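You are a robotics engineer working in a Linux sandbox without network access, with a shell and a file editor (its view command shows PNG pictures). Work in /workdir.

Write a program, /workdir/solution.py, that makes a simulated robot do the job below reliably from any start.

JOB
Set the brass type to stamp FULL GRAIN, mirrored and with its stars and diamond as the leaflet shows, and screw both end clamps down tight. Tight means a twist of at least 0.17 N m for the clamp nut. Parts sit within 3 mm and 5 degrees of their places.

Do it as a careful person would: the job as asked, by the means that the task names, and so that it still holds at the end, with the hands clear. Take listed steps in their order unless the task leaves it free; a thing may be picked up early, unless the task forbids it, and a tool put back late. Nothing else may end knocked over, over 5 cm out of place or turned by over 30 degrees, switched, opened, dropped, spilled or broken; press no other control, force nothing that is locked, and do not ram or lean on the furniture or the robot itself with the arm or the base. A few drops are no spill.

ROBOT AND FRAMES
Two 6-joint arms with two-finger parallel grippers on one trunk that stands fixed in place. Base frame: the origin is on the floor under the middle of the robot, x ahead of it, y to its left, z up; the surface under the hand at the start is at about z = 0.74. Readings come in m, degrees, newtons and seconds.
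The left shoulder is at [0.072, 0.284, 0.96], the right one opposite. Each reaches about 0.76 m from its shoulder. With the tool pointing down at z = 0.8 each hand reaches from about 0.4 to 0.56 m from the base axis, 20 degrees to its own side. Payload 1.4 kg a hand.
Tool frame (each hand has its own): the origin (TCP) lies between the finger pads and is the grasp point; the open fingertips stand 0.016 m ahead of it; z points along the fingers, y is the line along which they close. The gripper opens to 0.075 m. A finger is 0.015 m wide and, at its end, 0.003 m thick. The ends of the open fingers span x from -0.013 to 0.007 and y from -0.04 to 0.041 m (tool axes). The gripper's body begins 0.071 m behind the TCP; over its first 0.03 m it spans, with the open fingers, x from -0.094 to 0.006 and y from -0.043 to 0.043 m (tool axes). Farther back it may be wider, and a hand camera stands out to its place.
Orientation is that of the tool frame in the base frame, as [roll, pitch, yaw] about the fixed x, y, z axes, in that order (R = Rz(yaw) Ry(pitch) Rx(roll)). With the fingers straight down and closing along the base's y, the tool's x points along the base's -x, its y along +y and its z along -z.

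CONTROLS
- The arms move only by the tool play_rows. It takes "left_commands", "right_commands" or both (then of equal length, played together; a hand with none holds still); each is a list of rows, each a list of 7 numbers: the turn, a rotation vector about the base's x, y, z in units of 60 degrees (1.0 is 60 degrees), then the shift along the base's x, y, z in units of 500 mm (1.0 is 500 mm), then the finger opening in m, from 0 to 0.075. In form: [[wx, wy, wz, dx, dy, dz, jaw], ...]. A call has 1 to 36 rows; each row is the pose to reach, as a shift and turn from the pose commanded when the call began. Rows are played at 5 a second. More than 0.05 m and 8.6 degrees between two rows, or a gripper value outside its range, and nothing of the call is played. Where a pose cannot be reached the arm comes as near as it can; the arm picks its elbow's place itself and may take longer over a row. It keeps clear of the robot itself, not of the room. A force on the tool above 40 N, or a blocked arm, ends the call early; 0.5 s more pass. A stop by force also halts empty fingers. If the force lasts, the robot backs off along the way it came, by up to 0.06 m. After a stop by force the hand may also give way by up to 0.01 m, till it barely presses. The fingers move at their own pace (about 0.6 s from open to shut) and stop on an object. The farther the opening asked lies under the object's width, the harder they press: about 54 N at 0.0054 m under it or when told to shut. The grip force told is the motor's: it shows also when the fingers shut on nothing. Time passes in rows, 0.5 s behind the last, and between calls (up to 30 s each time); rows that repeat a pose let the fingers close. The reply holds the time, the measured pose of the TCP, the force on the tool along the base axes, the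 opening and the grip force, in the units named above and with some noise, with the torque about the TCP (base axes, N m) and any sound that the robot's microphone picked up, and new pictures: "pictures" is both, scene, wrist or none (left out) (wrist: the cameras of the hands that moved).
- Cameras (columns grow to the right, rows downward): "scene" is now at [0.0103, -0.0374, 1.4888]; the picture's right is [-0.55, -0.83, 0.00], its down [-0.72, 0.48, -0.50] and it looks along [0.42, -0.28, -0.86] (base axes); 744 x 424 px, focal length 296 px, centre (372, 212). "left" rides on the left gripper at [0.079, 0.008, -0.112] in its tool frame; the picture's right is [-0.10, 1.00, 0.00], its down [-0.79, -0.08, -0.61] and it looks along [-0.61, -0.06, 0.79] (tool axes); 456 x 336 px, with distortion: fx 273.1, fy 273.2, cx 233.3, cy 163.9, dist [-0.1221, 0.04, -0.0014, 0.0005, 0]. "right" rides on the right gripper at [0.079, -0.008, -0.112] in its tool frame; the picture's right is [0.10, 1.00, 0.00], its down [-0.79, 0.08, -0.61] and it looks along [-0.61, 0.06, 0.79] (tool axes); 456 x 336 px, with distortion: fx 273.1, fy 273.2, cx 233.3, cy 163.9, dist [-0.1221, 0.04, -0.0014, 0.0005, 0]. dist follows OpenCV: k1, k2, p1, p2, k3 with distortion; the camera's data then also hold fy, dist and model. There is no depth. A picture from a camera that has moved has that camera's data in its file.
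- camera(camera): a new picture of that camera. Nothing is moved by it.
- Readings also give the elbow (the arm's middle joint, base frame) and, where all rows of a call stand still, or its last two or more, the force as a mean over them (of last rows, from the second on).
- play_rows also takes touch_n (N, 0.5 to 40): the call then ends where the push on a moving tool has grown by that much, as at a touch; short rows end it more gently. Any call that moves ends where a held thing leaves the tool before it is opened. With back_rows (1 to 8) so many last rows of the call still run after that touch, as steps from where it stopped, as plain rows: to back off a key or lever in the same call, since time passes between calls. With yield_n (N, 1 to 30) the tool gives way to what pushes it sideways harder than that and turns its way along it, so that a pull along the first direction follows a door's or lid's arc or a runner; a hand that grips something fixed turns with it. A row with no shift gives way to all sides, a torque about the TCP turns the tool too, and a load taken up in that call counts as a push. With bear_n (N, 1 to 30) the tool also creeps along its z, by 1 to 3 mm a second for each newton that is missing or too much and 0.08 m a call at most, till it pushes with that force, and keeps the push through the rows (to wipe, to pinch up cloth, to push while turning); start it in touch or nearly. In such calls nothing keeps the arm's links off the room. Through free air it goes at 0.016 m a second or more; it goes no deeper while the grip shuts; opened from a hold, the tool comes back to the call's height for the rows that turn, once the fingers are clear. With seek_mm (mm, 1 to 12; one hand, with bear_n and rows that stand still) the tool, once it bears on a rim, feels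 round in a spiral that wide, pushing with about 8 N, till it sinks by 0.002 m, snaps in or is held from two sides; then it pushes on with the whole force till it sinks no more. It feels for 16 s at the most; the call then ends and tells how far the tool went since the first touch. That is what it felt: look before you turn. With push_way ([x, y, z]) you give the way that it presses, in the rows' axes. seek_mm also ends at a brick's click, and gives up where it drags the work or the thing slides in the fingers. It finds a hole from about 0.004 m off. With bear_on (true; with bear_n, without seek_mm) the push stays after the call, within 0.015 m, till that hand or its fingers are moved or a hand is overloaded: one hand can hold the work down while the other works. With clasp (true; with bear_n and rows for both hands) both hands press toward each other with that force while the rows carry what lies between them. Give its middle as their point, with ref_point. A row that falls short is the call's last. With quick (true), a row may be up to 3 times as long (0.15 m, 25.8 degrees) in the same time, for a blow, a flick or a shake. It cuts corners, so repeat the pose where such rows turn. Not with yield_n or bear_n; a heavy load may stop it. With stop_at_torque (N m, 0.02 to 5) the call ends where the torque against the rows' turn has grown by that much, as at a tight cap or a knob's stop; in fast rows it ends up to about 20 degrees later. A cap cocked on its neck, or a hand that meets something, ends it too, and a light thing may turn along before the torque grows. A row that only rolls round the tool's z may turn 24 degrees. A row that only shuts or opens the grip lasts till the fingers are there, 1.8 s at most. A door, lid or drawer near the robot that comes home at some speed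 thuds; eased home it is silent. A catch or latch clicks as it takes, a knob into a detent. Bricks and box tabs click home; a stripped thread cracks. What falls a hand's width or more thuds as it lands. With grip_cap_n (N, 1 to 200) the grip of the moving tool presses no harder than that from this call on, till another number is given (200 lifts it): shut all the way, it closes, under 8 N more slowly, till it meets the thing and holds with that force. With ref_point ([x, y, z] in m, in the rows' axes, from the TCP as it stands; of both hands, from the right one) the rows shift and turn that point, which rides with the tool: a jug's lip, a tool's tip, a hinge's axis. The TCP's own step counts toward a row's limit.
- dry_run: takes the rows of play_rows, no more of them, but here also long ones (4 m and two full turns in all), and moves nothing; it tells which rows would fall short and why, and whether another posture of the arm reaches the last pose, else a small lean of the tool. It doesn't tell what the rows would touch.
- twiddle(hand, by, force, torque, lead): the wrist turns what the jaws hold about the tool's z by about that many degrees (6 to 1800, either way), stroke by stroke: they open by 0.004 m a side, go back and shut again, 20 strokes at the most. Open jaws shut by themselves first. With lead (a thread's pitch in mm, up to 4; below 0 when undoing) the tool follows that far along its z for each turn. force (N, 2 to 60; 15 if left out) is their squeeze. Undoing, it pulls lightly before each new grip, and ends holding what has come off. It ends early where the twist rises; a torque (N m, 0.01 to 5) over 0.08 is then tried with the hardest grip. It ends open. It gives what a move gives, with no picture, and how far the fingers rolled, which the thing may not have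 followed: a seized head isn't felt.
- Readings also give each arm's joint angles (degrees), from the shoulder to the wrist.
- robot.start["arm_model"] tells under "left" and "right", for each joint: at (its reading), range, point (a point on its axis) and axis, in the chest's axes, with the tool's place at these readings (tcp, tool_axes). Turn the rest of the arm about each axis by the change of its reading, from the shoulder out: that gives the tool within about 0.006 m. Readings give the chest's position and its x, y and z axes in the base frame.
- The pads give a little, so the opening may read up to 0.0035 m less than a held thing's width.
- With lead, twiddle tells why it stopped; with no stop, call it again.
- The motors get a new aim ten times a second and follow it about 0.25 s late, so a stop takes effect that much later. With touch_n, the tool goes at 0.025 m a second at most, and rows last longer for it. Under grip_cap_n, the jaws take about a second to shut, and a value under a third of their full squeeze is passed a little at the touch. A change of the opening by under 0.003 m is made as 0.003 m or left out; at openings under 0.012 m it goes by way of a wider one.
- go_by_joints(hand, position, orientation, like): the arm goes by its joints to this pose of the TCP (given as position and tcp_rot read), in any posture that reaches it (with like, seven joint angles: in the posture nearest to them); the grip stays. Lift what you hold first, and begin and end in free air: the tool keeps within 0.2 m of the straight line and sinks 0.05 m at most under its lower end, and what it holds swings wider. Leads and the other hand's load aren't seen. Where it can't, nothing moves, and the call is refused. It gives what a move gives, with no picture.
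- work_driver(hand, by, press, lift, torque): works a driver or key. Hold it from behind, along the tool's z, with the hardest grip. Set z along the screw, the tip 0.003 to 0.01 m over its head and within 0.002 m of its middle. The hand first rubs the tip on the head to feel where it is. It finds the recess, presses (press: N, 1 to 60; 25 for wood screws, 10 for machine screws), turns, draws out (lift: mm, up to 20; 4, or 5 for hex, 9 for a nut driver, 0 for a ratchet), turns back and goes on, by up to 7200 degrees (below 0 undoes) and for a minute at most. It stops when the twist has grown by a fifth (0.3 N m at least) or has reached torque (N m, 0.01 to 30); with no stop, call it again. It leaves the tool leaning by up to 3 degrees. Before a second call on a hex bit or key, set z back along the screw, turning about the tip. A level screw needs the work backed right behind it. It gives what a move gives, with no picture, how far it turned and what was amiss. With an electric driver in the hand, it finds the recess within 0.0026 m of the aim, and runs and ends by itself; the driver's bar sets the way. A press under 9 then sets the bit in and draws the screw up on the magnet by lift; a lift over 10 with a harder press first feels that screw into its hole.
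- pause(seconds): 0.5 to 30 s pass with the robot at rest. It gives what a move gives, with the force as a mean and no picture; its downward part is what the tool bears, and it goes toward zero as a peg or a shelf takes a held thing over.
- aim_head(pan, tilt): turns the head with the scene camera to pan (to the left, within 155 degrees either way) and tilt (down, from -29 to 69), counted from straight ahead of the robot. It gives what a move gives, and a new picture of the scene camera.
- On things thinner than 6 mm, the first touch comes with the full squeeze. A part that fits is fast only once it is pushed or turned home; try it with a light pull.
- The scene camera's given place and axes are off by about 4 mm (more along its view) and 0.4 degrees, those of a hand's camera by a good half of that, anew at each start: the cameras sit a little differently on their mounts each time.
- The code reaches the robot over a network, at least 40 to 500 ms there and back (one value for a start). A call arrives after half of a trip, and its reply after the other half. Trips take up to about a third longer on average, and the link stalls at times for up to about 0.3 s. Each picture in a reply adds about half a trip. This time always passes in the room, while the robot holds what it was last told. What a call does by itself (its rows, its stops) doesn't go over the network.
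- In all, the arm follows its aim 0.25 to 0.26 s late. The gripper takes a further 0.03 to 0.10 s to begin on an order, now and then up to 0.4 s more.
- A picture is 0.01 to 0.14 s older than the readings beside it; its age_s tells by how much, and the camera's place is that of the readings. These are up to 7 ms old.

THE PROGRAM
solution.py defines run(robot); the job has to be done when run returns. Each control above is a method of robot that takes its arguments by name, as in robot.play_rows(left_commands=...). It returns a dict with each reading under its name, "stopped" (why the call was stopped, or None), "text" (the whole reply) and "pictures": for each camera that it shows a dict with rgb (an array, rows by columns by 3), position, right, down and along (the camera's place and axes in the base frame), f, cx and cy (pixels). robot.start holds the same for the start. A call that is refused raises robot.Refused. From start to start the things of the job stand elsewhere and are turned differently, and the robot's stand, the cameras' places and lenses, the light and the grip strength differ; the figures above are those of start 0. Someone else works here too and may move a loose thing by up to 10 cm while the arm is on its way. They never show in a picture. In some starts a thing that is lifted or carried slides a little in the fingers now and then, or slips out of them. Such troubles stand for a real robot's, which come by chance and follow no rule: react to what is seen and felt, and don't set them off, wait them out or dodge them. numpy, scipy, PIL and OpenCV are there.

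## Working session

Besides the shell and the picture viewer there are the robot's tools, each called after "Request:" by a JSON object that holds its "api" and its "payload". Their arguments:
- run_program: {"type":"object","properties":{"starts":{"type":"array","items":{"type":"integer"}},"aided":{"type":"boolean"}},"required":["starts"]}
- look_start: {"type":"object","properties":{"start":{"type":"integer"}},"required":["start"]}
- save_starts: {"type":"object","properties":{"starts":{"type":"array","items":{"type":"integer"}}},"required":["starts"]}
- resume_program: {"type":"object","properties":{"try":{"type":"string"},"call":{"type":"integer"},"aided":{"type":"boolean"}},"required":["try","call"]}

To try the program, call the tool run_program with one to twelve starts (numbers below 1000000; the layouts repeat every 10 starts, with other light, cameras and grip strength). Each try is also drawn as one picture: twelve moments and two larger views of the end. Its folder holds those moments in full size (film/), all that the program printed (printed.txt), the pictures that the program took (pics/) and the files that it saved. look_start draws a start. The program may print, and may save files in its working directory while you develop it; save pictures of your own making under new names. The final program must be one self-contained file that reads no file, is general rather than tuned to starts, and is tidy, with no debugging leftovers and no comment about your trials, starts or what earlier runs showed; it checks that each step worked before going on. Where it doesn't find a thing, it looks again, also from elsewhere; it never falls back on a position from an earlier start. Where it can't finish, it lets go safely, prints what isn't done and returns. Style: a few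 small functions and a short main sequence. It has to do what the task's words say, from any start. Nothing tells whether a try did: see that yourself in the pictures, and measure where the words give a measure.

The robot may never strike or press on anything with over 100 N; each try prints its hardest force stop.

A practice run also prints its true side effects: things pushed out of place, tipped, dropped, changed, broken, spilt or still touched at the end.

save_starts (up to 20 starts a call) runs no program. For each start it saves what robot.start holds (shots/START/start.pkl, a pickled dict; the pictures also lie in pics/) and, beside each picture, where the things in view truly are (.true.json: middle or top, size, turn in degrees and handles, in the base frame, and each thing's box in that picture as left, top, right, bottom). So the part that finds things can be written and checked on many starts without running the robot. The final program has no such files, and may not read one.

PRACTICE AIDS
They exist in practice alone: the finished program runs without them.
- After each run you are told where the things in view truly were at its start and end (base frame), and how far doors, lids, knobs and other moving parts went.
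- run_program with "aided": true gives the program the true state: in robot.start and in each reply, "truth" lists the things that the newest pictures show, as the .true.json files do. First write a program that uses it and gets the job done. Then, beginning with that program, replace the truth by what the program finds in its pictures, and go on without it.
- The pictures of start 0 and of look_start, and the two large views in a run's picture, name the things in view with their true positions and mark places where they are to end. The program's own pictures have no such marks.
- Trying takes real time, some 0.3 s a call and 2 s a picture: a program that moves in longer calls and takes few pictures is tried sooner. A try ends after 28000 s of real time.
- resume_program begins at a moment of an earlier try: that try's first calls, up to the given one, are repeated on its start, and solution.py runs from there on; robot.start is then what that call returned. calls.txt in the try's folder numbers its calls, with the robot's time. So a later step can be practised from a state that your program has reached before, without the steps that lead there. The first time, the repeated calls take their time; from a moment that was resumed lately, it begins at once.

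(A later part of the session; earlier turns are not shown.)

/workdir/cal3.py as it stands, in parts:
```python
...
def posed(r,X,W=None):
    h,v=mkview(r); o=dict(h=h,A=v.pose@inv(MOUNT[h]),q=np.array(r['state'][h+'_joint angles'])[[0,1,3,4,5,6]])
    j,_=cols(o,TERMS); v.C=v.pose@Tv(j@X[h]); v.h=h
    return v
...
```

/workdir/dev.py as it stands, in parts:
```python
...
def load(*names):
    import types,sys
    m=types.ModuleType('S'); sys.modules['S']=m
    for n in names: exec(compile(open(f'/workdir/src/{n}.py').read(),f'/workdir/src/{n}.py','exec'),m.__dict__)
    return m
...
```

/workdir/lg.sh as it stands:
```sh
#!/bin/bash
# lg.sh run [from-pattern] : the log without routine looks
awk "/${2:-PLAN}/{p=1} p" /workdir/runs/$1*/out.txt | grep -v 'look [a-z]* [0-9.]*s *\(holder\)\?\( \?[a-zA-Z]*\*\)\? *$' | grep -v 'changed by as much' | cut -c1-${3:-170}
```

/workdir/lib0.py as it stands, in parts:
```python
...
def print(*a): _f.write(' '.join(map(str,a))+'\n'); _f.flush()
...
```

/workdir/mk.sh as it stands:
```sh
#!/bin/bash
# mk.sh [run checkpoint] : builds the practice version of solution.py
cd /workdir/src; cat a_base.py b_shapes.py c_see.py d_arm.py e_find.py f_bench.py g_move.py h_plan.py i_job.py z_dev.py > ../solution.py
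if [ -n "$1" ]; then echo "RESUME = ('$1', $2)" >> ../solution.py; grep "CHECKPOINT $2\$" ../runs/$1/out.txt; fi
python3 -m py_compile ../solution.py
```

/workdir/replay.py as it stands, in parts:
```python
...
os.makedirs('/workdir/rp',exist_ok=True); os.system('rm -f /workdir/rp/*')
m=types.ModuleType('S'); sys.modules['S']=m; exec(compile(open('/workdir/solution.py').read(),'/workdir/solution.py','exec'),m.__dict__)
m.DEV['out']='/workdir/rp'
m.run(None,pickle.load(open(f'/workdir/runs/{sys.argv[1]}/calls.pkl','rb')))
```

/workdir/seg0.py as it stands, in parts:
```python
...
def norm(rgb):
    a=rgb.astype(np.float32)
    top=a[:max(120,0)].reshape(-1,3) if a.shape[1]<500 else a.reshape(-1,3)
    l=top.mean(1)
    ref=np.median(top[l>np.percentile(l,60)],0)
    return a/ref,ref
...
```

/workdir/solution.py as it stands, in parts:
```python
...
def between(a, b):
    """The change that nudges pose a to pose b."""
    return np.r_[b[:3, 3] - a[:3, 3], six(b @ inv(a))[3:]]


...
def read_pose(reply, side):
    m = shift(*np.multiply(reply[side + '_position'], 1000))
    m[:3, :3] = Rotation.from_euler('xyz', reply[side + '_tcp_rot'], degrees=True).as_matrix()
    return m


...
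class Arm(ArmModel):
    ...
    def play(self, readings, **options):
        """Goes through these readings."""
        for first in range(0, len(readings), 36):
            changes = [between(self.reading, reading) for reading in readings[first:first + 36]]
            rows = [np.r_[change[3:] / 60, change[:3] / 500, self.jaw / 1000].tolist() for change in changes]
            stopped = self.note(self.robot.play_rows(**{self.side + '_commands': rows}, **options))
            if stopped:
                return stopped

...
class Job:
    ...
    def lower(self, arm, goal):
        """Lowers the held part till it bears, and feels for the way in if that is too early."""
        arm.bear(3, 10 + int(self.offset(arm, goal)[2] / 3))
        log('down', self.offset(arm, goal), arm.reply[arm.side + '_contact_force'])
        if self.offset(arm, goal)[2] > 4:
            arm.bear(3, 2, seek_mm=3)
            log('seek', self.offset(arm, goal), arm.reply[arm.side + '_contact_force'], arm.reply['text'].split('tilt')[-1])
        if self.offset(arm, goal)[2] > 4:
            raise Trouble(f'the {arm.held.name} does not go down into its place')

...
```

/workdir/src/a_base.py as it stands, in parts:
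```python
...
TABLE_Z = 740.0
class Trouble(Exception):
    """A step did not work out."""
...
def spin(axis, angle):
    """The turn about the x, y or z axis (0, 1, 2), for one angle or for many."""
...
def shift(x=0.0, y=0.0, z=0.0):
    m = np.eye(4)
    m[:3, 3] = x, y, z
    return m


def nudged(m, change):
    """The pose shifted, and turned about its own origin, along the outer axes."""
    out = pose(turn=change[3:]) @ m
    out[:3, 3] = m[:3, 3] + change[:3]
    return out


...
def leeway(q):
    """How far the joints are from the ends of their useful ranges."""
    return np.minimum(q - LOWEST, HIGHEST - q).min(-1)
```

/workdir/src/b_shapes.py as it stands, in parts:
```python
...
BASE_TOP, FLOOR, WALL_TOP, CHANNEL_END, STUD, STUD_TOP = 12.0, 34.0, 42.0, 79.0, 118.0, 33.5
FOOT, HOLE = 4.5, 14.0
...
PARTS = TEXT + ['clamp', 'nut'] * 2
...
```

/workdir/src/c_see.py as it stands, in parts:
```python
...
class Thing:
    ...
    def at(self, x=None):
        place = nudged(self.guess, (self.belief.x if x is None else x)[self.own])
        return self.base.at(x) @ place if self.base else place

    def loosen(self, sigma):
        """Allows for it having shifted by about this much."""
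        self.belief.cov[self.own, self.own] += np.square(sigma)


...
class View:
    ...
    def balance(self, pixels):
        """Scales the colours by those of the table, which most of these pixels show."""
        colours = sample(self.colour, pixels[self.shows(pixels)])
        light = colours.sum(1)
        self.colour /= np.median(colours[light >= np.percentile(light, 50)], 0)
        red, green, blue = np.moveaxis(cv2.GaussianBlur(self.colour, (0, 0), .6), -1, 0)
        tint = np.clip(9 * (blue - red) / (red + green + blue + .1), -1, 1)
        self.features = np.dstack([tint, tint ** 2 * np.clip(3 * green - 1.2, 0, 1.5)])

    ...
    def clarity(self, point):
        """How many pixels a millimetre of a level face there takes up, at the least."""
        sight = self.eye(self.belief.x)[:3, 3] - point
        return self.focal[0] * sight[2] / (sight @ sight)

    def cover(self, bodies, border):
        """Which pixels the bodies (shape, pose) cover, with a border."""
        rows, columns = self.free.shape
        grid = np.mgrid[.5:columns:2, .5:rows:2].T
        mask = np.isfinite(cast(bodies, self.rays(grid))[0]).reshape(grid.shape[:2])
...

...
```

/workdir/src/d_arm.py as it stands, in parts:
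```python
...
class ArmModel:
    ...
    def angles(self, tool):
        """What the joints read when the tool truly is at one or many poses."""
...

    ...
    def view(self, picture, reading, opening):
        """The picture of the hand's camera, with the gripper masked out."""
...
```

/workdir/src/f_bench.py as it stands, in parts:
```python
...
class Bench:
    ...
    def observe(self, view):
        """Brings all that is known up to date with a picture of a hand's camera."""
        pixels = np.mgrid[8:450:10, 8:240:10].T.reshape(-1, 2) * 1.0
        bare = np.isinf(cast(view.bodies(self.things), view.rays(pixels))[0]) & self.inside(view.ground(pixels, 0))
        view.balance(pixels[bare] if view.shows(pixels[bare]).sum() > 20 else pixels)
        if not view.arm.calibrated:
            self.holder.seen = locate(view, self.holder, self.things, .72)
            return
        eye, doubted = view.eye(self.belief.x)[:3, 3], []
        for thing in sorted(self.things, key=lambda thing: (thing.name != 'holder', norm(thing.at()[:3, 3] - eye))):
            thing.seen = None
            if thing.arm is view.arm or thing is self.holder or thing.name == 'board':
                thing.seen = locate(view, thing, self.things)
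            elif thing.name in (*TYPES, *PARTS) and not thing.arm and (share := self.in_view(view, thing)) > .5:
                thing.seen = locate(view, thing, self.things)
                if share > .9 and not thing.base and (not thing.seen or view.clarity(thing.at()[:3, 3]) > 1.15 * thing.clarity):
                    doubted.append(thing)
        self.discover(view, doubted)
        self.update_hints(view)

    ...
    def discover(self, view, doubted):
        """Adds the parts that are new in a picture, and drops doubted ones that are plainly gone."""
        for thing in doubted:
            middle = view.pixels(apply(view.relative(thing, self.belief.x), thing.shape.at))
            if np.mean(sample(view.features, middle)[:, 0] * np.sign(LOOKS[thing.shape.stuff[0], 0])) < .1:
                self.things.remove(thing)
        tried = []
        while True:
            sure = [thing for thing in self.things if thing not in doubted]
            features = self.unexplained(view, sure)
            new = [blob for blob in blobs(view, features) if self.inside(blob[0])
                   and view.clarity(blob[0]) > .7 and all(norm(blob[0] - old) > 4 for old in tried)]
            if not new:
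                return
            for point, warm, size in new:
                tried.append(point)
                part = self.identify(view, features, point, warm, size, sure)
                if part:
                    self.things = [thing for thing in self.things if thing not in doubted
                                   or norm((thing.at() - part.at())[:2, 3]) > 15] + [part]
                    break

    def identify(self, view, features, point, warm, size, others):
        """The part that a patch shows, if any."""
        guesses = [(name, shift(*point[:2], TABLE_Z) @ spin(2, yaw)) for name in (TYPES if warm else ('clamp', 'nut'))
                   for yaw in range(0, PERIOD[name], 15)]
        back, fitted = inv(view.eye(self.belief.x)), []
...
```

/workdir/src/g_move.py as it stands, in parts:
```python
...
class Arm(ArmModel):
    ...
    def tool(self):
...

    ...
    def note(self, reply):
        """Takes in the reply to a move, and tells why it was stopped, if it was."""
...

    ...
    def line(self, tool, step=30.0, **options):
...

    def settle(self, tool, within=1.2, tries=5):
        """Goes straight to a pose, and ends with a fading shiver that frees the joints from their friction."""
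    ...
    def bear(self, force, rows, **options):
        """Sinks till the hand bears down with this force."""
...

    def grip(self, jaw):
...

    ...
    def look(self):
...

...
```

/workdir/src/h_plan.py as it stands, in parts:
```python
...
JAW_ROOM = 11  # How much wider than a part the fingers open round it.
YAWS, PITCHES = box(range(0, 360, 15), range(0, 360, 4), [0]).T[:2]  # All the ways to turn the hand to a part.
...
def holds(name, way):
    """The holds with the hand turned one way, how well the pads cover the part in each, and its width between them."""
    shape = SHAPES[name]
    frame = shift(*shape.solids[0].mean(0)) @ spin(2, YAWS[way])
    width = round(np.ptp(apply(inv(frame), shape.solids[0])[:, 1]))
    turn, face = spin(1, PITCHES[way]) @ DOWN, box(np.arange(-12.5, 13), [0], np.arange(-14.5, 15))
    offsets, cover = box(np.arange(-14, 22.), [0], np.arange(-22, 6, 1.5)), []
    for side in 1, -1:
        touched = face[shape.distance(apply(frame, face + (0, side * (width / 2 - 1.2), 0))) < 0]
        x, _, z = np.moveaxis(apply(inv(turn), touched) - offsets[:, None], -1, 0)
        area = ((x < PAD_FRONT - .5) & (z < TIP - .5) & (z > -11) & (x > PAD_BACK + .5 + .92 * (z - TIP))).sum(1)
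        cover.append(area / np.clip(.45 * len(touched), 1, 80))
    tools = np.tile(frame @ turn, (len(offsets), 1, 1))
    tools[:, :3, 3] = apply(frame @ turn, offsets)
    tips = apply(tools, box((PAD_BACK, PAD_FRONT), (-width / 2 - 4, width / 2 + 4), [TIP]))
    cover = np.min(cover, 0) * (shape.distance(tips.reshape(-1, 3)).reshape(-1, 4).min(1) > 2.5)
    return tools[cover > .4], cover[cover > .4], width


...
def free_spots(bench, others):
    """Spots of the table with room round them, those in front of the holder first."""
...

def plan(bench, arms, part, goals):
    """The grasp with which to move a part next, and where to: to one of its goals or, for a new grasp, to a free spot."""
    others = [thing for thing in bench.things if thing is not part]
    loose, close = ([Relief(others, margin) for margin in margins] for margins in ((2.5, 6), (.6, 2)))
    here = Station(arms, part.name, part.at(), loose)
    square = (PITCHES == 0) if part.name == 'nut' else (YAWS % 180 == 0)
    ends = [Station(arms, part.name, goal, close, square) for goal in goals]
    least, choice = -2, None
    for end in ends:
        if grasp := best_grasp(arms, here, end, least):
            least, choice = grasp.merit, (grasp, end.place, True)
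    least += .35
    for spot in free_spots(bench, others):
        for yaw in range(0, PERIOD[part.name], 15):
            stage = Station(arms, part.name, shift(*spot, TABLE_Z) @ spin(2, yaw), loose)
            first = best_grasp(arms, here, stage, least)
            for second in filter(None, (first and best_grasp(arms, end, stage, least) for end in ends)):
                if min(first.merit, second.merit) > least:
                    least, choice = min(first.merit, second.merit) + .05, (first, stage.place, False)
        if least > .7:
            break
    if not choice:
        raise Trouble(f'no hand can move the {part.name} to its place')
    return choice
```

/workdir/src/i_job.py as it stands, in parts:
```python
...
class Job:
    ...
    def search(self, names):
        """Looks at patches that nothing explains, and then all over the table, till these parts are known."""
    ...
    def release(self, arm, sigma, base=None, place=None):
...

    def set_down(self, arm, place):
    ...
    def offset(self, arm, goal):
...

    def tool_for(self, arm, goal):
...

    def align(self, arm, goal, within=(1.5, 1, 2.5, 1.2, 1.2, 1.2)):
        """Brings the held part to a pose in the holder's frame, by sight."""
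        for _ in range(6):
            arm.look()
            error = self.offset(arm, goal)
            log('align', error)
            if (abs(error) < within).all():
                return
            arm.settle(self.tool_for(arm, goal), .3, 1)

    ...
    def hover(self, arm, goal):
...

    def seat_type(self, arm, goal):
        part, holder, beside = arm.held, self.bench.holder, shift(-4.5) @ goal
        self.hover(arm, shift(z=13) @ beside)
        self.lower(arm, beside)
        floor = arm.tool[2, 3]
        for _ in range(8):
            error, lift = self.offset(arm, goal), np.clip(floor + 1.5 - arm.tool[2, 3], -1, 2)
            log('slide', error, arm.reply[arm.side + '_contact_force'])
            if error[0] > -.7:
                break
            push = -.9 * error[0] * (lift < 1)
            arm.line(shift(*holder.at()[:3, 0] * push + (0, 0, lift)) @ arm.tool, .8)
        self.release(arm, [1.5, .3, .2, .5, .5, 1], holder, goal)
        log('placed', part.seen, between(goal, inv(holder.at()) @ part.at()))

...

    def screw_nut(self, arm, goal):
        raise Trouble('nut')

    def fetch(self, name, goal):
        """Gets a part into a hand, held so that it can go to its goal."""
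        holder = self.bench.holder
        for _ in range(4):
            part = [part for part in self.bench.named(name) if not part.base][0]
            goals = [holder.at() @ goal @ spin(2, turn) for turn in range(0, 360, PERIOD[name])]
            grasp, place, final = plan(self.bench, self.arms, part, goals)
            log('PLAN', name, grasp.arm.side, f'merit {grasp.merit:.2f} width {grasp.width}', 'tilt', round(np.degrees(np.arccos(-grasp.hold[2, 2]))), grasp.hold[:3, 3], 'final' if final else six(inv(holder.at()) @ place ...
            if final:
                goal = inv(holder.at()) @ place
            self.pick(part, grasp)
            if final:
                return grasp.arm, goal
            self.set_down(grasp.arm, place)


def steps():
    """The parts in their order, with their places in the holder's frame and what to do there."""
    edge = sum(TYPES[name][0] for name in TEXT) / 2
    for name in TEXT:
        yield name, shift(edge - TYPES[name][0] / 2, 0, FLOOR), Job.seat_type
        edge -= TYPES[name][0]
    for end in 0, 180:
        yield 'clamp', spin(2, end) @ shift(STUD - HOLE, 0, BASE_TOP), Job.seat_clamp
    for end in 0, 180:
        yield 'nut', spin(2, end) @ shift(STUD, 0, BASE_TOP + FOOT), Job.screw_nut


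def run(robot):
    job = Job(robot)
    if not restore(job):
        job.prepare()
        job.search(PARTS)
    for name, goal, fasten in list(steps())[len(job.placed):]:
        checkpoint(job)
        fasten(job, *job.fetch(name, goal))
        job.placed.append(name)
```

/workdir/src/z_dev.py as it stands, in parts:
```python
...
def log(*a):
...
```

View /workdir/v/a.png

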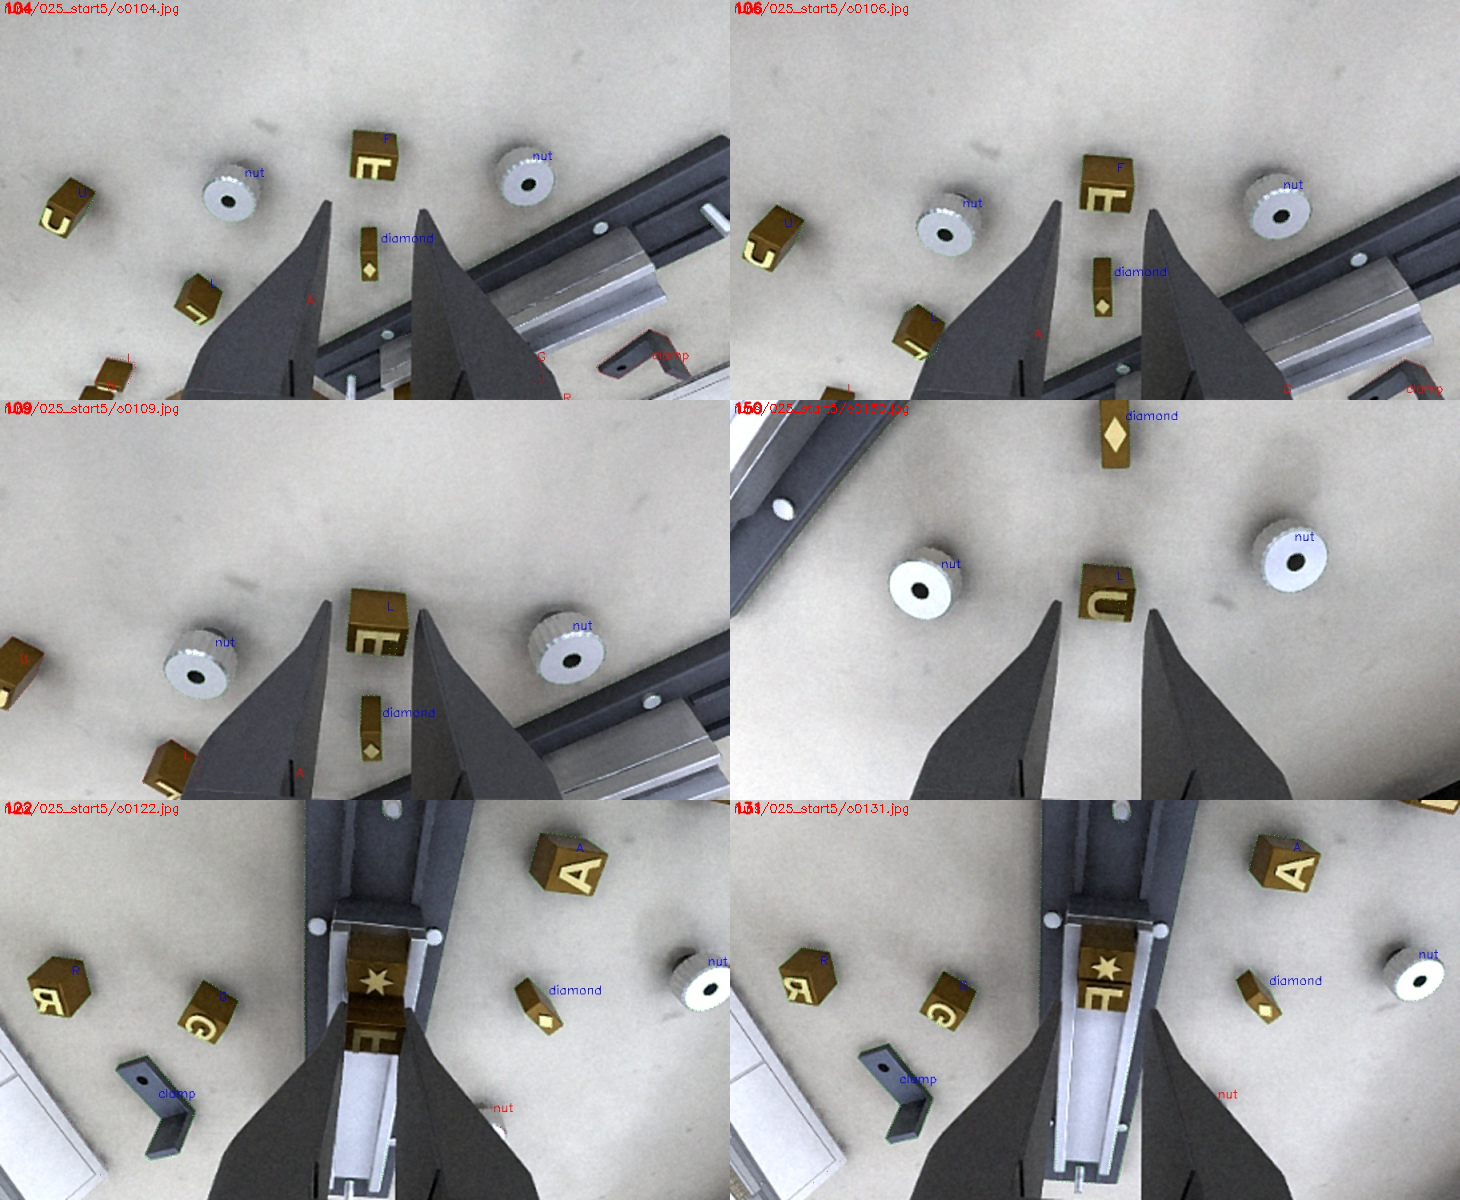

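```bash
cd /workdir && python3 - <<'E'
import re
p='src/f_bench.py'; s=open(p).read()
s=s.replace("""                if share > .9 and not thing.base and (not thing.seen or view.clarity(thing.at()[:3, 3]) > 1.15 * thing.clarity):
                    doubted.append(thing)""","""                clearer = 1.15 * thing.clarity < min(view.clarity(thing.at()[:3, 3]), 1.4)
                if share > .9 and not thing.base and (not thing.seen or clearer):
                    doubted.append(thing)""")
s=s.replace("""                if part:
                    self.things = [thing for thing in self.things if thing not in doubted
                                   or norm((thing.at() - part.at())[:2, 3]) > 15] + [part]
                    break
""","""                if part:
                    same = [thing for thing in doubted if thing in self.things and norm((thing.at() - part.at())[:2, 3]) < 15]
                    if same:
                        vars(same[0]).update(vars(part))
                        doubted.remove(same[0])
                    else:
                        self.things.append(part)
                    break
""")
open(p,'w').write(s)
p='src/c_see.py'; s=open(p).read()
s=s.replace("""        self.features = np.dstack([tint, tint ** 2 * np.clip(3 * green - 1.2, 0, 1.5)])""",
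"""        shine = np.clip(cv2.dilate(green * (tint < -.9), np.ones((21, 21))), .5, 1)
        self.features = np.dstack([tint, tint ** 2 * np.clip(3 * green / shine - 1.2, 0, 1.5)])""")
open(p,'w').write(s)
p='src/i_job.py'; s=open(p).read()
s=s.replace("""            push = -.9 * error[0] * (lift < 1)
""","""            push = -.8 * error[0]
""").replace("np.clip(floor + 1.5 - arm.tool[2, 3], -1, 2)","np.clip(floor + 1 - arm.tool[2, 3], -1, 2)")
s=s.replace("""        self.release(arm, [1.5, .3, .2, .5, .5, 1], holder, goal)
""","""        for other in self.bench.things:
            if other.base:
                other.loosen([1, 0, 0, 0, 0, 0])
        self.release(arm, [1.5, .3, .2, .5, .5, 1], holder, goal)
""")
open(p,'w').write(s)
E
./mk.sh; cat src/x_survey.py | head -70
```

```text
class Job:
    def __init__(self, robot):
        self.robot, self.bench = robot, Bench()
        self.arms = [Arm(robot, self.bench, side) for side in ('right', 'left')]

    def use(self, arm):
        for other in self.arms:
            if other is not arm:
                other.park()
        return arm

    def prepare(self):
        for arm in self.arms:
            arm.measure_mount(self.robot.start['pictures'][arm.side])
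            arm.park()
        self.bench.overview(self.robot.camera(camera='scene')['pictures']['scene'])
        for arm in self.arms[::-1]:
            self.calibrate(arm)

    def calibrate(self, arm):
        """Looks at the holder from postures that differ as much as they can."""
        postures = []
        for distance in 310, 250, 220, 200:
            tools = arm.vantages(apply(self.bench.holder.at(), np.array([0, 0, 30])), distance)
            if not tools:
                break
            q = arm.angles(np.array(tools))
            k = np.min([norm(q - old, axis=1) for old in postures], 0).argmax() if postures else 0
            self.use(arm).travel(tools[k])
            arm.look()
            postures.append(q[k])
            arm.calibrated |= bool(self.bench.holder.seen)

    def search(self, done, spots):
        """Looks at one spot after the other till enough has been found."""
        while spots and not done():
            spot = spots.pop(0)
            for arm in sorted((arm for arm in self.arms if arm.calibrated), key=lambda arm: arm.parked):
                tools = arm.vantages(spot, 200) or arm.vantages(spot, 260)
                if tools:
                    self.use(arm).travel(tools[0])
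                    view = arm.look()
                    if spots:
                        around = np.array(spots)[:, None] + box((-20, 20), (-20, 20), [10])
                        seen = self.bench.visible(view, around.reshape(-1, 3), within=290).reshape(len(spots), -1).all(1)
                        spots = [spot for spot, known in zip(spots, seen) if not known]
                    break


def run(robot):
    job = Job(robot)
    job.prepare()
    bench = job.bench
    hints = sorted(bench.hints, key=lambda p: p[1])
    done = lambda: all(len(bench.named(name)) >= PARTS.count(name) for name in PARTS)
    grid = apply(bench.holder.at(), box(range(-320, 461, 60), range(-240, 301, 60), [15]))
    job.search(done, hints + list(grid)[:0])
    print('done', done())
    report(job)
```

Request:
{"api": "run_program", "payload": {"starts": [5], "aided": true}}

```text
start 5: the program ran to its end; ended at 731 s after 391 calls; force stops 0; side effects: ty is still touched; picture: runs/026_start5/film.png
truly, at the start (base frame, m): star type middle [0.73, -0.314, 0.752], turned 74.0 degrees; letter f type middle [0.618, -0.285, 0.752], turned -20.0 degrees; letter u type middle [0.27, -0.109, 0.752], turned 11.0 degrees; letter l type middle [0.354, -0.109, 0.752], turned 88.0 degrees; diamond type middle [0.389, -0.007, 0.752], turned 54.0 degrees; letter g type middle [0.547, 0.012, 0.752], turned -124.0 degrees; letter r type middle [0.619, 0.003, 0.752], turned 175.0 degrees; letter a type middle [0.4, -0.073, 0.752], turned -89.0 degrees; letter i type middle [0.364, -0.229, 0.752], turned 123.0 degrees; letter n type middle [0.374, -0.281, 0.752], turned 146.0 degrees; star type middle [0.623, -0.237, 0.752], turned 78.0 degrees; end clamp middle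 [0.463, 0.262, 0.757], turned 162.0 degrees; end clamp middle [0.591, 0.08, 0.757], turned -66.0 degrees; clamp nut middle [0.393, 0.079, 0.751], turned -24.0 degrees; clamp nut middle [0.318, -0.032, 0.751], turned 54.0 degrees; letter o type middle [0.438, -0.184, 0.761], turned -90.0 degrees
truly, at the end (base frame, m): star type middle [0.73, -0.314, 0.752], turned 74.0 degrees; letter f type middle [0.47, -0.028, 0.786], turned -90.0 degrees; letter u type middle [0.47, -0.015, 0.786], turned -90.0 degrees; letter l type middle [0.47, 0.012, 0.786], turned -90.0 degrees; letter l type middle [0.47, -0.001, 0.786], turned -90.0 degrees; diamond type middle [0.47, 0.024, 0.786], turned 89.0 degrees; letter g type middle [0.47, 0.037, 0.786], turned -90.0 degrees; letter r type middle [0.62, 0.005, 0.753], turned 142.0 degrees; letter a type middle [0.4, -0.073, 0.752], turned -89.0 degrees; letter i type middle [0.364, -0.229, 0.752], turned 123.0 degrees; star type middle [0.47, -0.041, 0.786], turned 90.0 degrees; end clamp middle [0.463, 0.262, 0.757], turned 162.0 degrees; end clamp middle [0.591, 0.08, 0.757], turned -66.0 degrees; clamp nut middle [0.393, 0.079, 0.751], turned -24.0 degrees; clamp nut middle [0.318, -0.032, 0.751], turned 54.0 degrees; leaflet middle [0.774, -0.022, 0.873], turned -82.0 degrees
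  raise Trouble(f'the fingers missed the {part.name}')
<run_path>.Trouble: the fingers missed the R
```

```bash
cd /workdir && ./lg.sh 026 'CHECKPOINT 2' | head -130; ls runs/026*/o* | tail -4
```

```text
[194] CHECKPOINT 2
[194] PLAN U right merit 1.10 width 20 tilt 4 [ 3.69  0.   20.42] [   0.   -125.     -0.49    0.07    0.05 -134.79]
[202] grip error [-0.43  0.36  1.01 -0.18  0.03  0.07] opening 19.0 20
[204] in hand True [-0.06  0.11  0.19 -0.24  0.24  0.1 ]
[210] set down [-0.   -1.09 -0.97 -0.5  -0.07  0.34]
[213] PLAN U right merit 0.89 width 20 tilt 8 [-3.51  0.   28.81] final
[221] grip error [ 0.46 -0.16 -0.55  0.06 -0.07 -0.  ] opening 18.9 20
[223] in hand True [ 0.2  -0.06  0.09  0.46 -0.11 -0.2 ]
[228] look right 0.6s holder star?(0.9,-1.4,0) U*
[228] align [ 0.95 -1.5  -0.37 -0.71 -0.16  0.59]
[230] align [-1.4   2.64  3.61  0.62  0.52 -0.25]
[232] align [ 2.71 -2.66 -3.48 -0.38 -0.25 -0.08]
[234] align [-1.51  2.83  4.15  0.45  0.38  0.15]
[236] align [ 0.11 -0.1  -3.58 -0.18 -0.08  0.11]
[238] align [ 0.52 -0.56  1.16 -0.14 -0.08  0.08]
[239] down [ 0.29  0.12 -0.33  0.03 -0.13  0.1 ] [4.2, 3.1, 6.4]
[239] slide [-4.21  0.12 -0.33  0.03 -0.13  0.1 ] [4.2, 3.1, 6.4]
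[240] slide [-2.85  0.85 -0.31  0.23  0.06 -0.03] [3.7, 2.9, 3.4]
[241] slide [-2.32  1.16 -0.23  0.34  0.35 -0.05] [3.2, 3.3, 3.6]
[242] slide [-2.    1.38  0.23  0.25  0.66 -0.03] [3.6, 4.7, 2.8]
[243] slide [0.17 1.16 0.41 0.04 0.58 0.01] [2.8, 3.7, 1.8]
[246] placed True [-1.6   0.4   0.05  0.09 -0.24  0.43]
[246] CHECKPOINT 3
[246] PLAN L right merit 0.63 width 20 tilt 8 [-4.5   0.   28.95] final
[254] look right 0.2s board?
[255] grip error [ 0.31  0.4  -0.16 -0.04  0.07 -0.18] opening 18.9 20
[257] in hand True [ 0.08  0.07 -0.05  0.02  0.07  0.16]
[262] align [ 2.35 -0.98  0.2  -1.05 -0.73  0.14]
[264] align [ 0.2   1.87  0.84  0.3   0.19 -0.04]
[266] align [ 1.48 -0.56 -0.13 -0.08 -0.24 -0.15]
[267] down [ 1.46 -0.8  -0.81  0.1  -0.29 -0.07] [3.5, 2.8, 2.9]
[267] slide [-3.04 -0.8  -0.81  0.1  -0.29 -0.07] [3.5, 2.8, 2.9]
[268] slide [-2.06  0.66 -0.79  0.3  -0.1  -0.2 ] [2.5, 3.4, 3.0]
[269] slide [-1.22  0.5  -0.27  0.4  -0.   -0.21] [4.1, 3.2, 1.4]
[270] slide [-0.88  0.74 -0.28  0.31  0.1  -0.3 ] [1.8, 2.1, 2.5]
[271] slide [ 0.97  0.59  0.48  0.2   0.11 -0.28] [-4.1, -2.6, -0.5]
[274] placed True [-0.65  0.23  0.03 -0.2  -0.1   0.22]
[274] CHECKPOINT 4
[274] PLAN L right merit 1.10 width 20 tilt 0 [ 2.    0.   20.65] [  -0.   -125.     -0.61    0.      0.04 -134.78]
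[282] grip error [-0.37 -0.29 -0.69 -0.08 -0.21 -0.  ] opening 19.0 20
[284] in hand True [ 0.08  0.03 -0.08  0.17  0.38  0.03]
[290] set down [ 0.01 -1.57 -0.85 -0.18  0.06  0.18]
[293] PLAN L right merit 0.70 width 20 tilt 12 [-3.21  0.   29.22] final
[299] look right 0.4s holder G?(0.6,-0.5,0)
[302] grip error [-0.02 -0.51 -0.21 -0.32  0.27  0.02] opening 18.9 20
[304] in hand True [ 0.05  0.11 -0.19 -0.04 -0.04 -0.05]
[310] align [-0.28  2.08  6.19  0.59  0.55  0.37]
[312] align [ 1.14 -1.46 -4.33 -0.75 -0.42 -0.39]
[314] align [-0.23  1.42  0.06  0.16 -0.03 -0.11]
[316] align [-1.37  1.82  5.19  0.59  0.38  0.25]
[318] align [-0.69  0.06 -1.24 -0.22  0.04 -0.26]
[319] down [ 0.28 -0.65 -0.77 -0.26 -0.18 -0.23] [3.1, 2.1, 5.0]
[319] slide [-4.22 -0.65 -0.77 -0.26 -0.18 -0.23] [3.1, 2.1, 5.0]
[320] slide [-3.1   0.57 -0.69 -0.07  0.1  -0.37] [3.9, 2.7, 3.2]
[321] slide [-1.24  0.09 -0.37 -0.16  0.31 -0.35] [-5.6, -2.3, 0.6]
[322] slide [-0.36  0.08 -0.44 -0.17  0.31 -0.35] [-1.2, -1.3, -0.2]
[325] placed True [-1.64 -0.16  0.08  0.19 -0.21 -0.14]
[325] CHECKPOINT 5
[325] PLAN diamond right merit -0.15 width 20 tilt 12 [ 4.19  0.   29.43] final
[333] grip error [-0.15  0.11 -0.49 -0.2  -0.09  0.18] opening 18.9 20
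[335] in hand True [-0.03  0.18 -0.18 -0.33 -0.14 -0.07]
[340] align [-1.6   1.19  5.58 -0.24  0.49  0.31]
[342] align [ 1.04  0.75 -1.48 -0.21 -0.47 -0.12]
[343] down [ 1.5  -0.34 -1.67 -0.46 -0.73 -0.02] [-4.9, -4.3, 3.0]
[343] slide [-3.   -0.34 -1.67 -0.46 -0.73 -0.02] [-4.9, -4.3, 3.0]
[344] slide [-1.22  0.9  -1.07 -0.37 -0.63 -0.24] [4.0, 3.0, 5.3]
[345] slide [-0.88  1.03 -0.98 -0.27 -0.53 -0.26] [4.6, 2.8, 4.6]
[346] slide [-0.89  1.16 -0.81 -0.16 -0.34 -0.28] [3.7, 3.4, 3.2]
[347] slide [-0.7   1.25 -0.95 -0.16 -0.14 -0.28] [4.3, 4.1, 5.2]
[348] slide [-0.42  1.43 -0.54 -0.16 -0.13 -0.28] [3.4, 4.1, 1.6]
[351] placed True [-0.96  0.46  0.02  0.3  -0.32  0.33]
[351] CHECKPOINT 6
[351] PLAN G right merit 0.56 width 20 tilt 28 [-1.32  0.   29.47] final
[360] grip error [ 0.58  0.32  0.08 -0.28 -0.06 -0.13] opening 18.9 20
[362] in hand True [ 0.07  0.09 -0.34 -0.01 -0.24  0.09]
[367] align [ 2.04 -1.15  4.83  0.02  0.55  0.1 ]
[369] align [-0.26  0.04 -0.65  0.08 -0.03 -0.01]
[370] down [ 0.08 -0.77 -0.48  0.05 -0.15 -0.03] [-1.0, -1.0, 3.2]
[370] slide [-4.42 -0.77 -0.48  0.05 -0.15 -0.03] [-1.0, -1.0, 3.2]
[371] slide [-3.14  0.2  -0.19  0.15  0.36 -0.07] [3.8, 2.8, 3.1]
[372] slide [-2.48  0.51 -0.21  0.25  0.75 -0.12] [2.7, 1.8, 1.3]
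[373] slide [-1.59  0.33  0.5   0.33  1.05  0.14] [4.5, 3.5, 2.0]
[374] slide [-1.21  0.86  0.01  0.24  1.06  0.09] [0.1, 1.4, 0.6]
[375] slide [-0.11  0.91  0.42  0.41  1.36  0.2 ] [4.1, 3.2, 3.0]
[378] placed True [-1.75  0.04  0.03  0.17 -0.2   0.38]
[378] CHECKPOINT 7
[378] PLAN R right merit 0.29 width 24 tilt 40 [ 2.93  5.07 20.75] [  25.   -100.     -0.56    0.03    0.02 -179.79]
[387] look right 0.6s holder?
[391] grip error [ 1.18 -0.44  0.82  0.01  0.22  0.24] opening 15.0 24
[391] Traceback (most recent call last):
  File "solution.py", line 1346, in run
    try: _run(rec)
         ~~~~^^^^^
  File "solution.py", line 1264, in run
    fasten(job, *job.fetch(name, goal))
                 ~~~~~~~~~^^^^^^^^^^^^
  File "solution.py", line 1239, in fetch
    self.pick(part, grasp)
    ~~~~~~~~~^^^^^^^^^^^^^
  File "solution.py", line 1141, in pick
    raise Trouble(f'the fingers missed the {part.name}')
<run_path>.Trouble: the fingers missed the R

runs/026_start5/o0381.jpg
runs/026_start5/o0384.jpg
runs/026_start5/o0387.jpg
runs/026_start5/out.txt
```

```bash
cd /workdir && cat > t23.py <<'E'
import pickle,sys,types,numpy as np
m=types.ModuleType('S'); sys.modules['S']=m; exec(compile(open('/workdir/solution.py').read(),'/workdir/solution.py','exec'),m.__dict__)
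calls=pickle.load(open(f'/workdir/runs/{sys.argv[1]}/calls.pkl','rb'))
a,b=int(sys.argv[2]),int(sys.argv[3]); side=sys.argv[4] if len(sys.argv)>4 else 'right'
for i in range(a,b):
    n,k,r=calls[i]
    if side+'_position' not in r: continue
    j=i-1
    while side+'_position' not in calls[j][2]: j-=1
    d=m.between(m.read_pose(calls[j][2],side),m.read_pose(r,side))
    rows=k.get(side+'_commands')
    c=np.r_[np.array(rows[-1][3:6])*500,np.array(rows[-1][:3])*60] if rows else None
    print(i,n,len(rows or []),'cmd',c,'got',d,'dq',np.subtract(r[side+'_joint angles'],calls[j][2][side+'_joint angles'])[[0,1,3,4,5,6]], r[side+'_contact_force'])
E
python3 t23.py 026_start5 226 240; python3 t23.py 026_start5 308 320;  python3 -c "
import pickle
c=pickle.load(open('/workdir/runs/026_start5/calls.pkl','rb'))
print(c[229][2]['text'])"
```

```text
227 play_rows 17 cmd [ -0.45   1.39 -25.47  -0.     0.32   0.4 ] got [ -1.8    1.3  -27.8   -0.24   0.9    0.86] dq [ 0.1  1.6  3.2 -3.9 -0.5 -0.7] [4.1, 3.0, -0.2]
229 play_rows 14 cmd [ 1.25  0.87  0.42  0.16 -0.69 -0.6 ] got [ 3.2   2.    2.9   0.53 -1.12 -0.8 ] dq [ 0.  -0.7  0.8 -1.3  0.3  0.8] [-3.5, -2.5, -0.3]
231 play_rows 14 cmd [-2.45 -1.12 -3.71 -0.52  0.63  0.26] got [-5.1  -2.5  -6.4  -0.74  0.94  0.26] dq [ 0.2 -0.1  1.5 -0.3  0.1 -0.1] [1.3, 0.9, -0.3]
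233 play_rows 14 cmd [ 2.62  2.56  3.62  0.25 -0.39  0.08] got [ 5.2   3.4   6.9   0.55 -0.73  0.17] dq [ 0.   0.7 -2.9  1.3  0.  -0.3] [-3.4, -3.8, -0.9]
235 play_rows 14 cmd [-2.65 -1.26 -4.22 -0.37  0.47 -0.14] got [-3.3  -0.8  -7.3  -0.47  0.52 -0.11] dq [ 0.1  0.4  1.  -0.7  0.   0.3] [-1.9, -1.4, -0.9]
237 play_rows 14 cmd [ 0.13  0.06  3.64  0.08 -0.18 -0.11] got [-0.1 -0.5  4.8  0.   0.  -0.1] dq [ 0.  -0.4 -0.4  0.7  0.1  0.1] [2.9, 2.0, -0.1]
239 play_rows 14 cmd [ 0.  0.  0.  0. -0. -0.] got [  0.7    0.1  -14.7   -0.01  -0.2   -0.04] dq [ 0.   0.5  2.4 -2.9  0.1  0. ] [4.2, 3.1, 6.4]
309 play_rows 16 cmd [  3.44   2.   -19.18   0.62  -0.66  -0.34] got [  3.7    2.8  -17.1    0.93  -1.21   0.18] dq [ 0.  -0.7  5.1 -5.9  0.  -0.2] [0.9, 0.3, 0.5]
311 play_rows 14 cmd [-1.83  0.12 -6.24 -0.55  0.62 -0.36] got [-3.4  -0.1  -9.7  -0.83  1.21 -0.58] dq [ 0.2  1.8 -1.2  0.8  0.   0.8] [3.9, 3.3, -0.8]
313 play_rows 14 cmd [ 1.21  0.89  4.44  0.42 -0.78  0.37] got [ 2.8   0.9   4.2   0.44 -0.9   0.36] dq [ 0.  -0.8  0.6 -0.8  0.2 -0.4] [-1.8, -0.9, -1.5]
315 play_rows 14 cmd [-1.32 -0.23 -0.03  0.03  0.16  0.11] got [ 0.1   0.6   4.4   0.28 -0.3   0.32] dq [ 0.  -0.7  0.4 -0.1 -0.1 -0.3] [-4.4, -3.8, -0.5]
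317 play_rows 14 cmd [-1.54 -1.07 -5.23 -0.38  0.61 -0.23] got [-1.1  -0.5  -6.2  -0.26  0.79 -0.49] dq [ 0.   1.1 -0.7  0.4 -0.2  0.4] [-0.6, 0.2, -0.5]
319 play_rows 13 cmd [ 0.  0.  0.  0. -0.  0.] got [ -0.6   -0.8  -12.6   -0.2    0.01   0.  ] dq [-0.1  0.4  2.1 -2.4  0.1  0. ] [3.1, 2.1, 5.0]
time: 445.8
left_position: [0.2306, 0.4028, 0.9842]
left_tcp_rot: [-177.3, -0.4, -148.7]
left_contact_force: [-1.5, 0.2, 0.0]
left_ft_torque: [0.0, -0.02, -0.03]
left_opening: 0.075
left_grasp_force: 0.0
left_joint angles: [-32.9, -5.9, 0.0, 109.3, 77.1, 87.3, -1.7]
left_elbow: [0.054, 0.2959, 1.223]
right_position: [0.4676, -0.001, 0.8199]
right_tcp_rot: [179.4, 10.8, -94.0]
right_contact_force: [-3.5, -2.5, -0.3]
right_ft_torque: [0.02, -0.02, -0.02]
right_opening: 0.0189
right_grasp_force: 55.1
right_joint angles: [37.1, 62.6, 0.0, 45.0, 65.8, 81.4, -48.4]
right_elbow: [0.2631, -0.1462, 1.082]
right joints allow a turn about the tool's z of: [170.0, -70.0]
chest position: [0.0001, 0.0001, 0.9599]
chest axes: [[1.0, 0.0, 0.0], [0.0, 1.0, 0.0], [0.0, 0.0, 1.0]]
head pan, tilt: [-1.1, 58.9]
```

```bash
cd /workdir && python3 - <<'E'
p='src/i_job.py'; s=open(p).read()
s=s.replace("""    def screw_nut(self, arm, goal):
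        raise Trouble('nut')
""","""    def screw_nut(self, arm, goal):
        above = shift(z=STUD_TOP - BASE_TOP - FOOT + 5) @ goal
        self.hover(arm, above)
        arm.bear(3, 10)
        log('down', self.offset(arm, goal), arm.reply[arm.side + '_contact_force'])
        arm.look()
        log('down', self.offset(arm, goal), arm.reply[arm.side + '_contact_force'])
        arm.bear(3, 2, seek_mm=3)
        log('seek', self.offset(arm, goal), arm.reply[arm.side + '_contact_force'], arm.reply['text'].split('tilt')[-1])
        arm.look()
        for _ in range(3):
            arm.note(self.robot.twiddle(hand=arm.side, by=720, force=15, torque=.3, lead=1))
            log('twiddle', self.offset(arm, goal), arm.reply['text'])
            arm.look()
            log('seen', self.offset(arm, goal))
        raise SystemExit

    def recover(self):
        \"\"\"Gets both hands empty and clear of the table.\"\"\"
        for arm in self.arms:
            part = arm.held
            if part and arm.opening > 4:
                arm.line(shift(z=30) @ arm.tool, 8)
                arm.look()
                self.set_down(arm, spare_place(self.bench, arm))
            elif not arm.parked:
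                if part:
                    self.bench.things.remove(part)
                    self.bench.hints.insert(0, np.r_[(arm.tool @ part.at())[:2, 3], TABLE_Z + 15])
                arm.held = None
                arm.grip(arm.opening + JAW_ROOM)
                arm.line(shift(z=30) @ arm.tool, 8)
                arm.look()

    def attempt(self, name, goal, fasten):
        for _ in range(6):
            try:
                return fasten(self, *self.fetch(name, goal))
            except Trouble as trouble:
                log('TROUBLE', trouble)
                self.recover()
        raise Trouble(f'the {name} could not be put in its place')
""")
s=s.replace("""        for _ in range(4):
            part = [part""","""        for _ in range(4):
            self.search(PARTS)
            part = [part""")
s=s.replace("""        fasten(job, *job.fetch(name, goal))
""","""        job.attempt(name, goal, fasten)
""")
s=s.replace("within=(1.5, 1, 2.5, 1.2, 1.2, 1.2)","within=(1.8, 1.3, 3.5, 1.2, 1.2, 1.2)")
s=s.replace("""        for _ in range(6):
            arm.look()
            error = self.offset(arm, goal)
            log('align', error)
            if (abs(error) < within).all():
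                return
            arm.settle(self.tool_for(arm, goal), .3, 1)""","""        for _ in range(7):
            arm.look()
            error = self.offset(arm, goal)
            log('align', error)
            if (abs(error) < within).all():
                return
            arm.settle(self.tool_for(arm, nudged(goal, .35 * error)), .3, 1)""")
s=s.replace("self.hover(arm, shift(z=13) @ beside)","self.hover(arm, shift(z=14) @ beside)")
open(p,'w').write(s)
p='src/h_plan.py'; s=open(p).read()
s=s.replace("""    tools = np.tile(frame @ turn, (len(offsets), 1, 1))""","""    if name == 'nut' and PITCHES[way] == 0:
        cover.append(2 * (offsets[:, 0] == 0))
    tools = np.tile(frame @ turn, (len(offsets), 1, 1))""")
s=s.replace("""def plan(bench""","""def spare_place(bench, arm):
    \"\"\"A free place on the table where this arm can put what it holds.\"\"\"
    places = [shift(*spot, TABLE_Z) @ spin(2, yaw) for spot in free_spots(bench, bench.things) for yaw in range(0, 360, 30)]
    ease = leeway(arm.angles(np.array(places) @ inv(arm.held.at())))
    return places[np.argmax(np.minimum(ease, 15))]


def plan(bench""")
open(p,'w').write(s)
E
./mk.sh 026_start5 7
```

```text
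[378] CHECKPOINT 7
```

Request:
{"api": "resume_program", "payload": {"try": "026_start5", "call": 378, "aided": true}}

```text
start 5: the program ran to its end; ended at 1324 s after 331 calls; force stops 0; side effects: none; picture: runs/027_start5/film.png
truly, at the start (base frame, m): star type middle [0.73, -0.314, 0.752], turned 74.0 degrees; letter f type middle [0.618, -0.285, 0.752], turned -20.0 degrees; letter u type middle [0.27, -0.109, 0.752], turned 11.0 degrees; letter l type middle [0.354, -0.109, 0.752], turned 88.0 degrees; diamond type middle [0.389, -0.007, 0.752], turned 54.0 degrees; letter g type middle [0.547, 0.012, 0.752], turned -124.0 degrees; letter r type middle [0.619, 0.003, 0.752], turned 175.0 degrees; letter a type middle [0.4, -0.073, 0.752], turned -89.0 degrees; letter i type middle [0.364, -0.229, 0.752], turned 123.0 degrees; letter n type middle [0.374, -0.281, 0.752], turned 146.0 degrees; star type middle [0.623, -0.237, 0.752], turned 78.0 degrees; end clamp middle [0.463, 0.262, 0.757], turned 162.0 degrees; end clamp middle [0.591, 0.08, 0.757], turned -66.0 degrees; clamp nut middle [0.393, 0.079, 0.751], turned -24.0 degrees; clamp nut middle [0.318, -0.032, 0.751], turned 54.0 degrees; letter o type middle [0.438, -0.184, 0.761], turned -90.0 degrees
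truly, at the end (base frame, m): star type middle [0.726, -0.296, 0.746], turned -76.0 degrees; letter f type middle [0.47, -0.034, 0.786], turned -90.0 degrees; letter u type middle [0.47, -0.02, 0.786], turned -90.0 degrees; letter l type middle [0.47, 0.006, 0.786], turned -90.0 degrees; letter l type middle [0.47, -0.007, 0.786], turned -90.0 degrees; diamond type middle [0.47, 0.017, 0.786], turned 90.0 degrees; letter g type middle [0.47, 0.029, 0.786], turned -90.0 degrees; letter r type middle [0.47, 0.045, 0.786], turned -90.0 degrees; letter a type middle [0.47, 0.064, 0.782], turned 92.0 degrees; letter i type middle [0.47, 0.08, 0.786], turned -90.0 degrees; letter n type middle [0.47, 0.091, 0.786], turned -90.0 degrees; star type middle [0.47, -0.046, 0.786], turned 90.0 degrees; end clamp middle [0.463, 0.262, 0.757], turned 162.0 degrees; end clamp middle [0.591, 0.08, 0.757], turned -66.0 degrees; clamp nut middle [0.393, 0.079, 0.751], turned -24.0 degrees; clamp nut middle [0.318, -0.032, 0.751], turned 54.0 degrees
e {name} could not be put in its place')
<run_path>.Trouble: the star could not be put in its place
```

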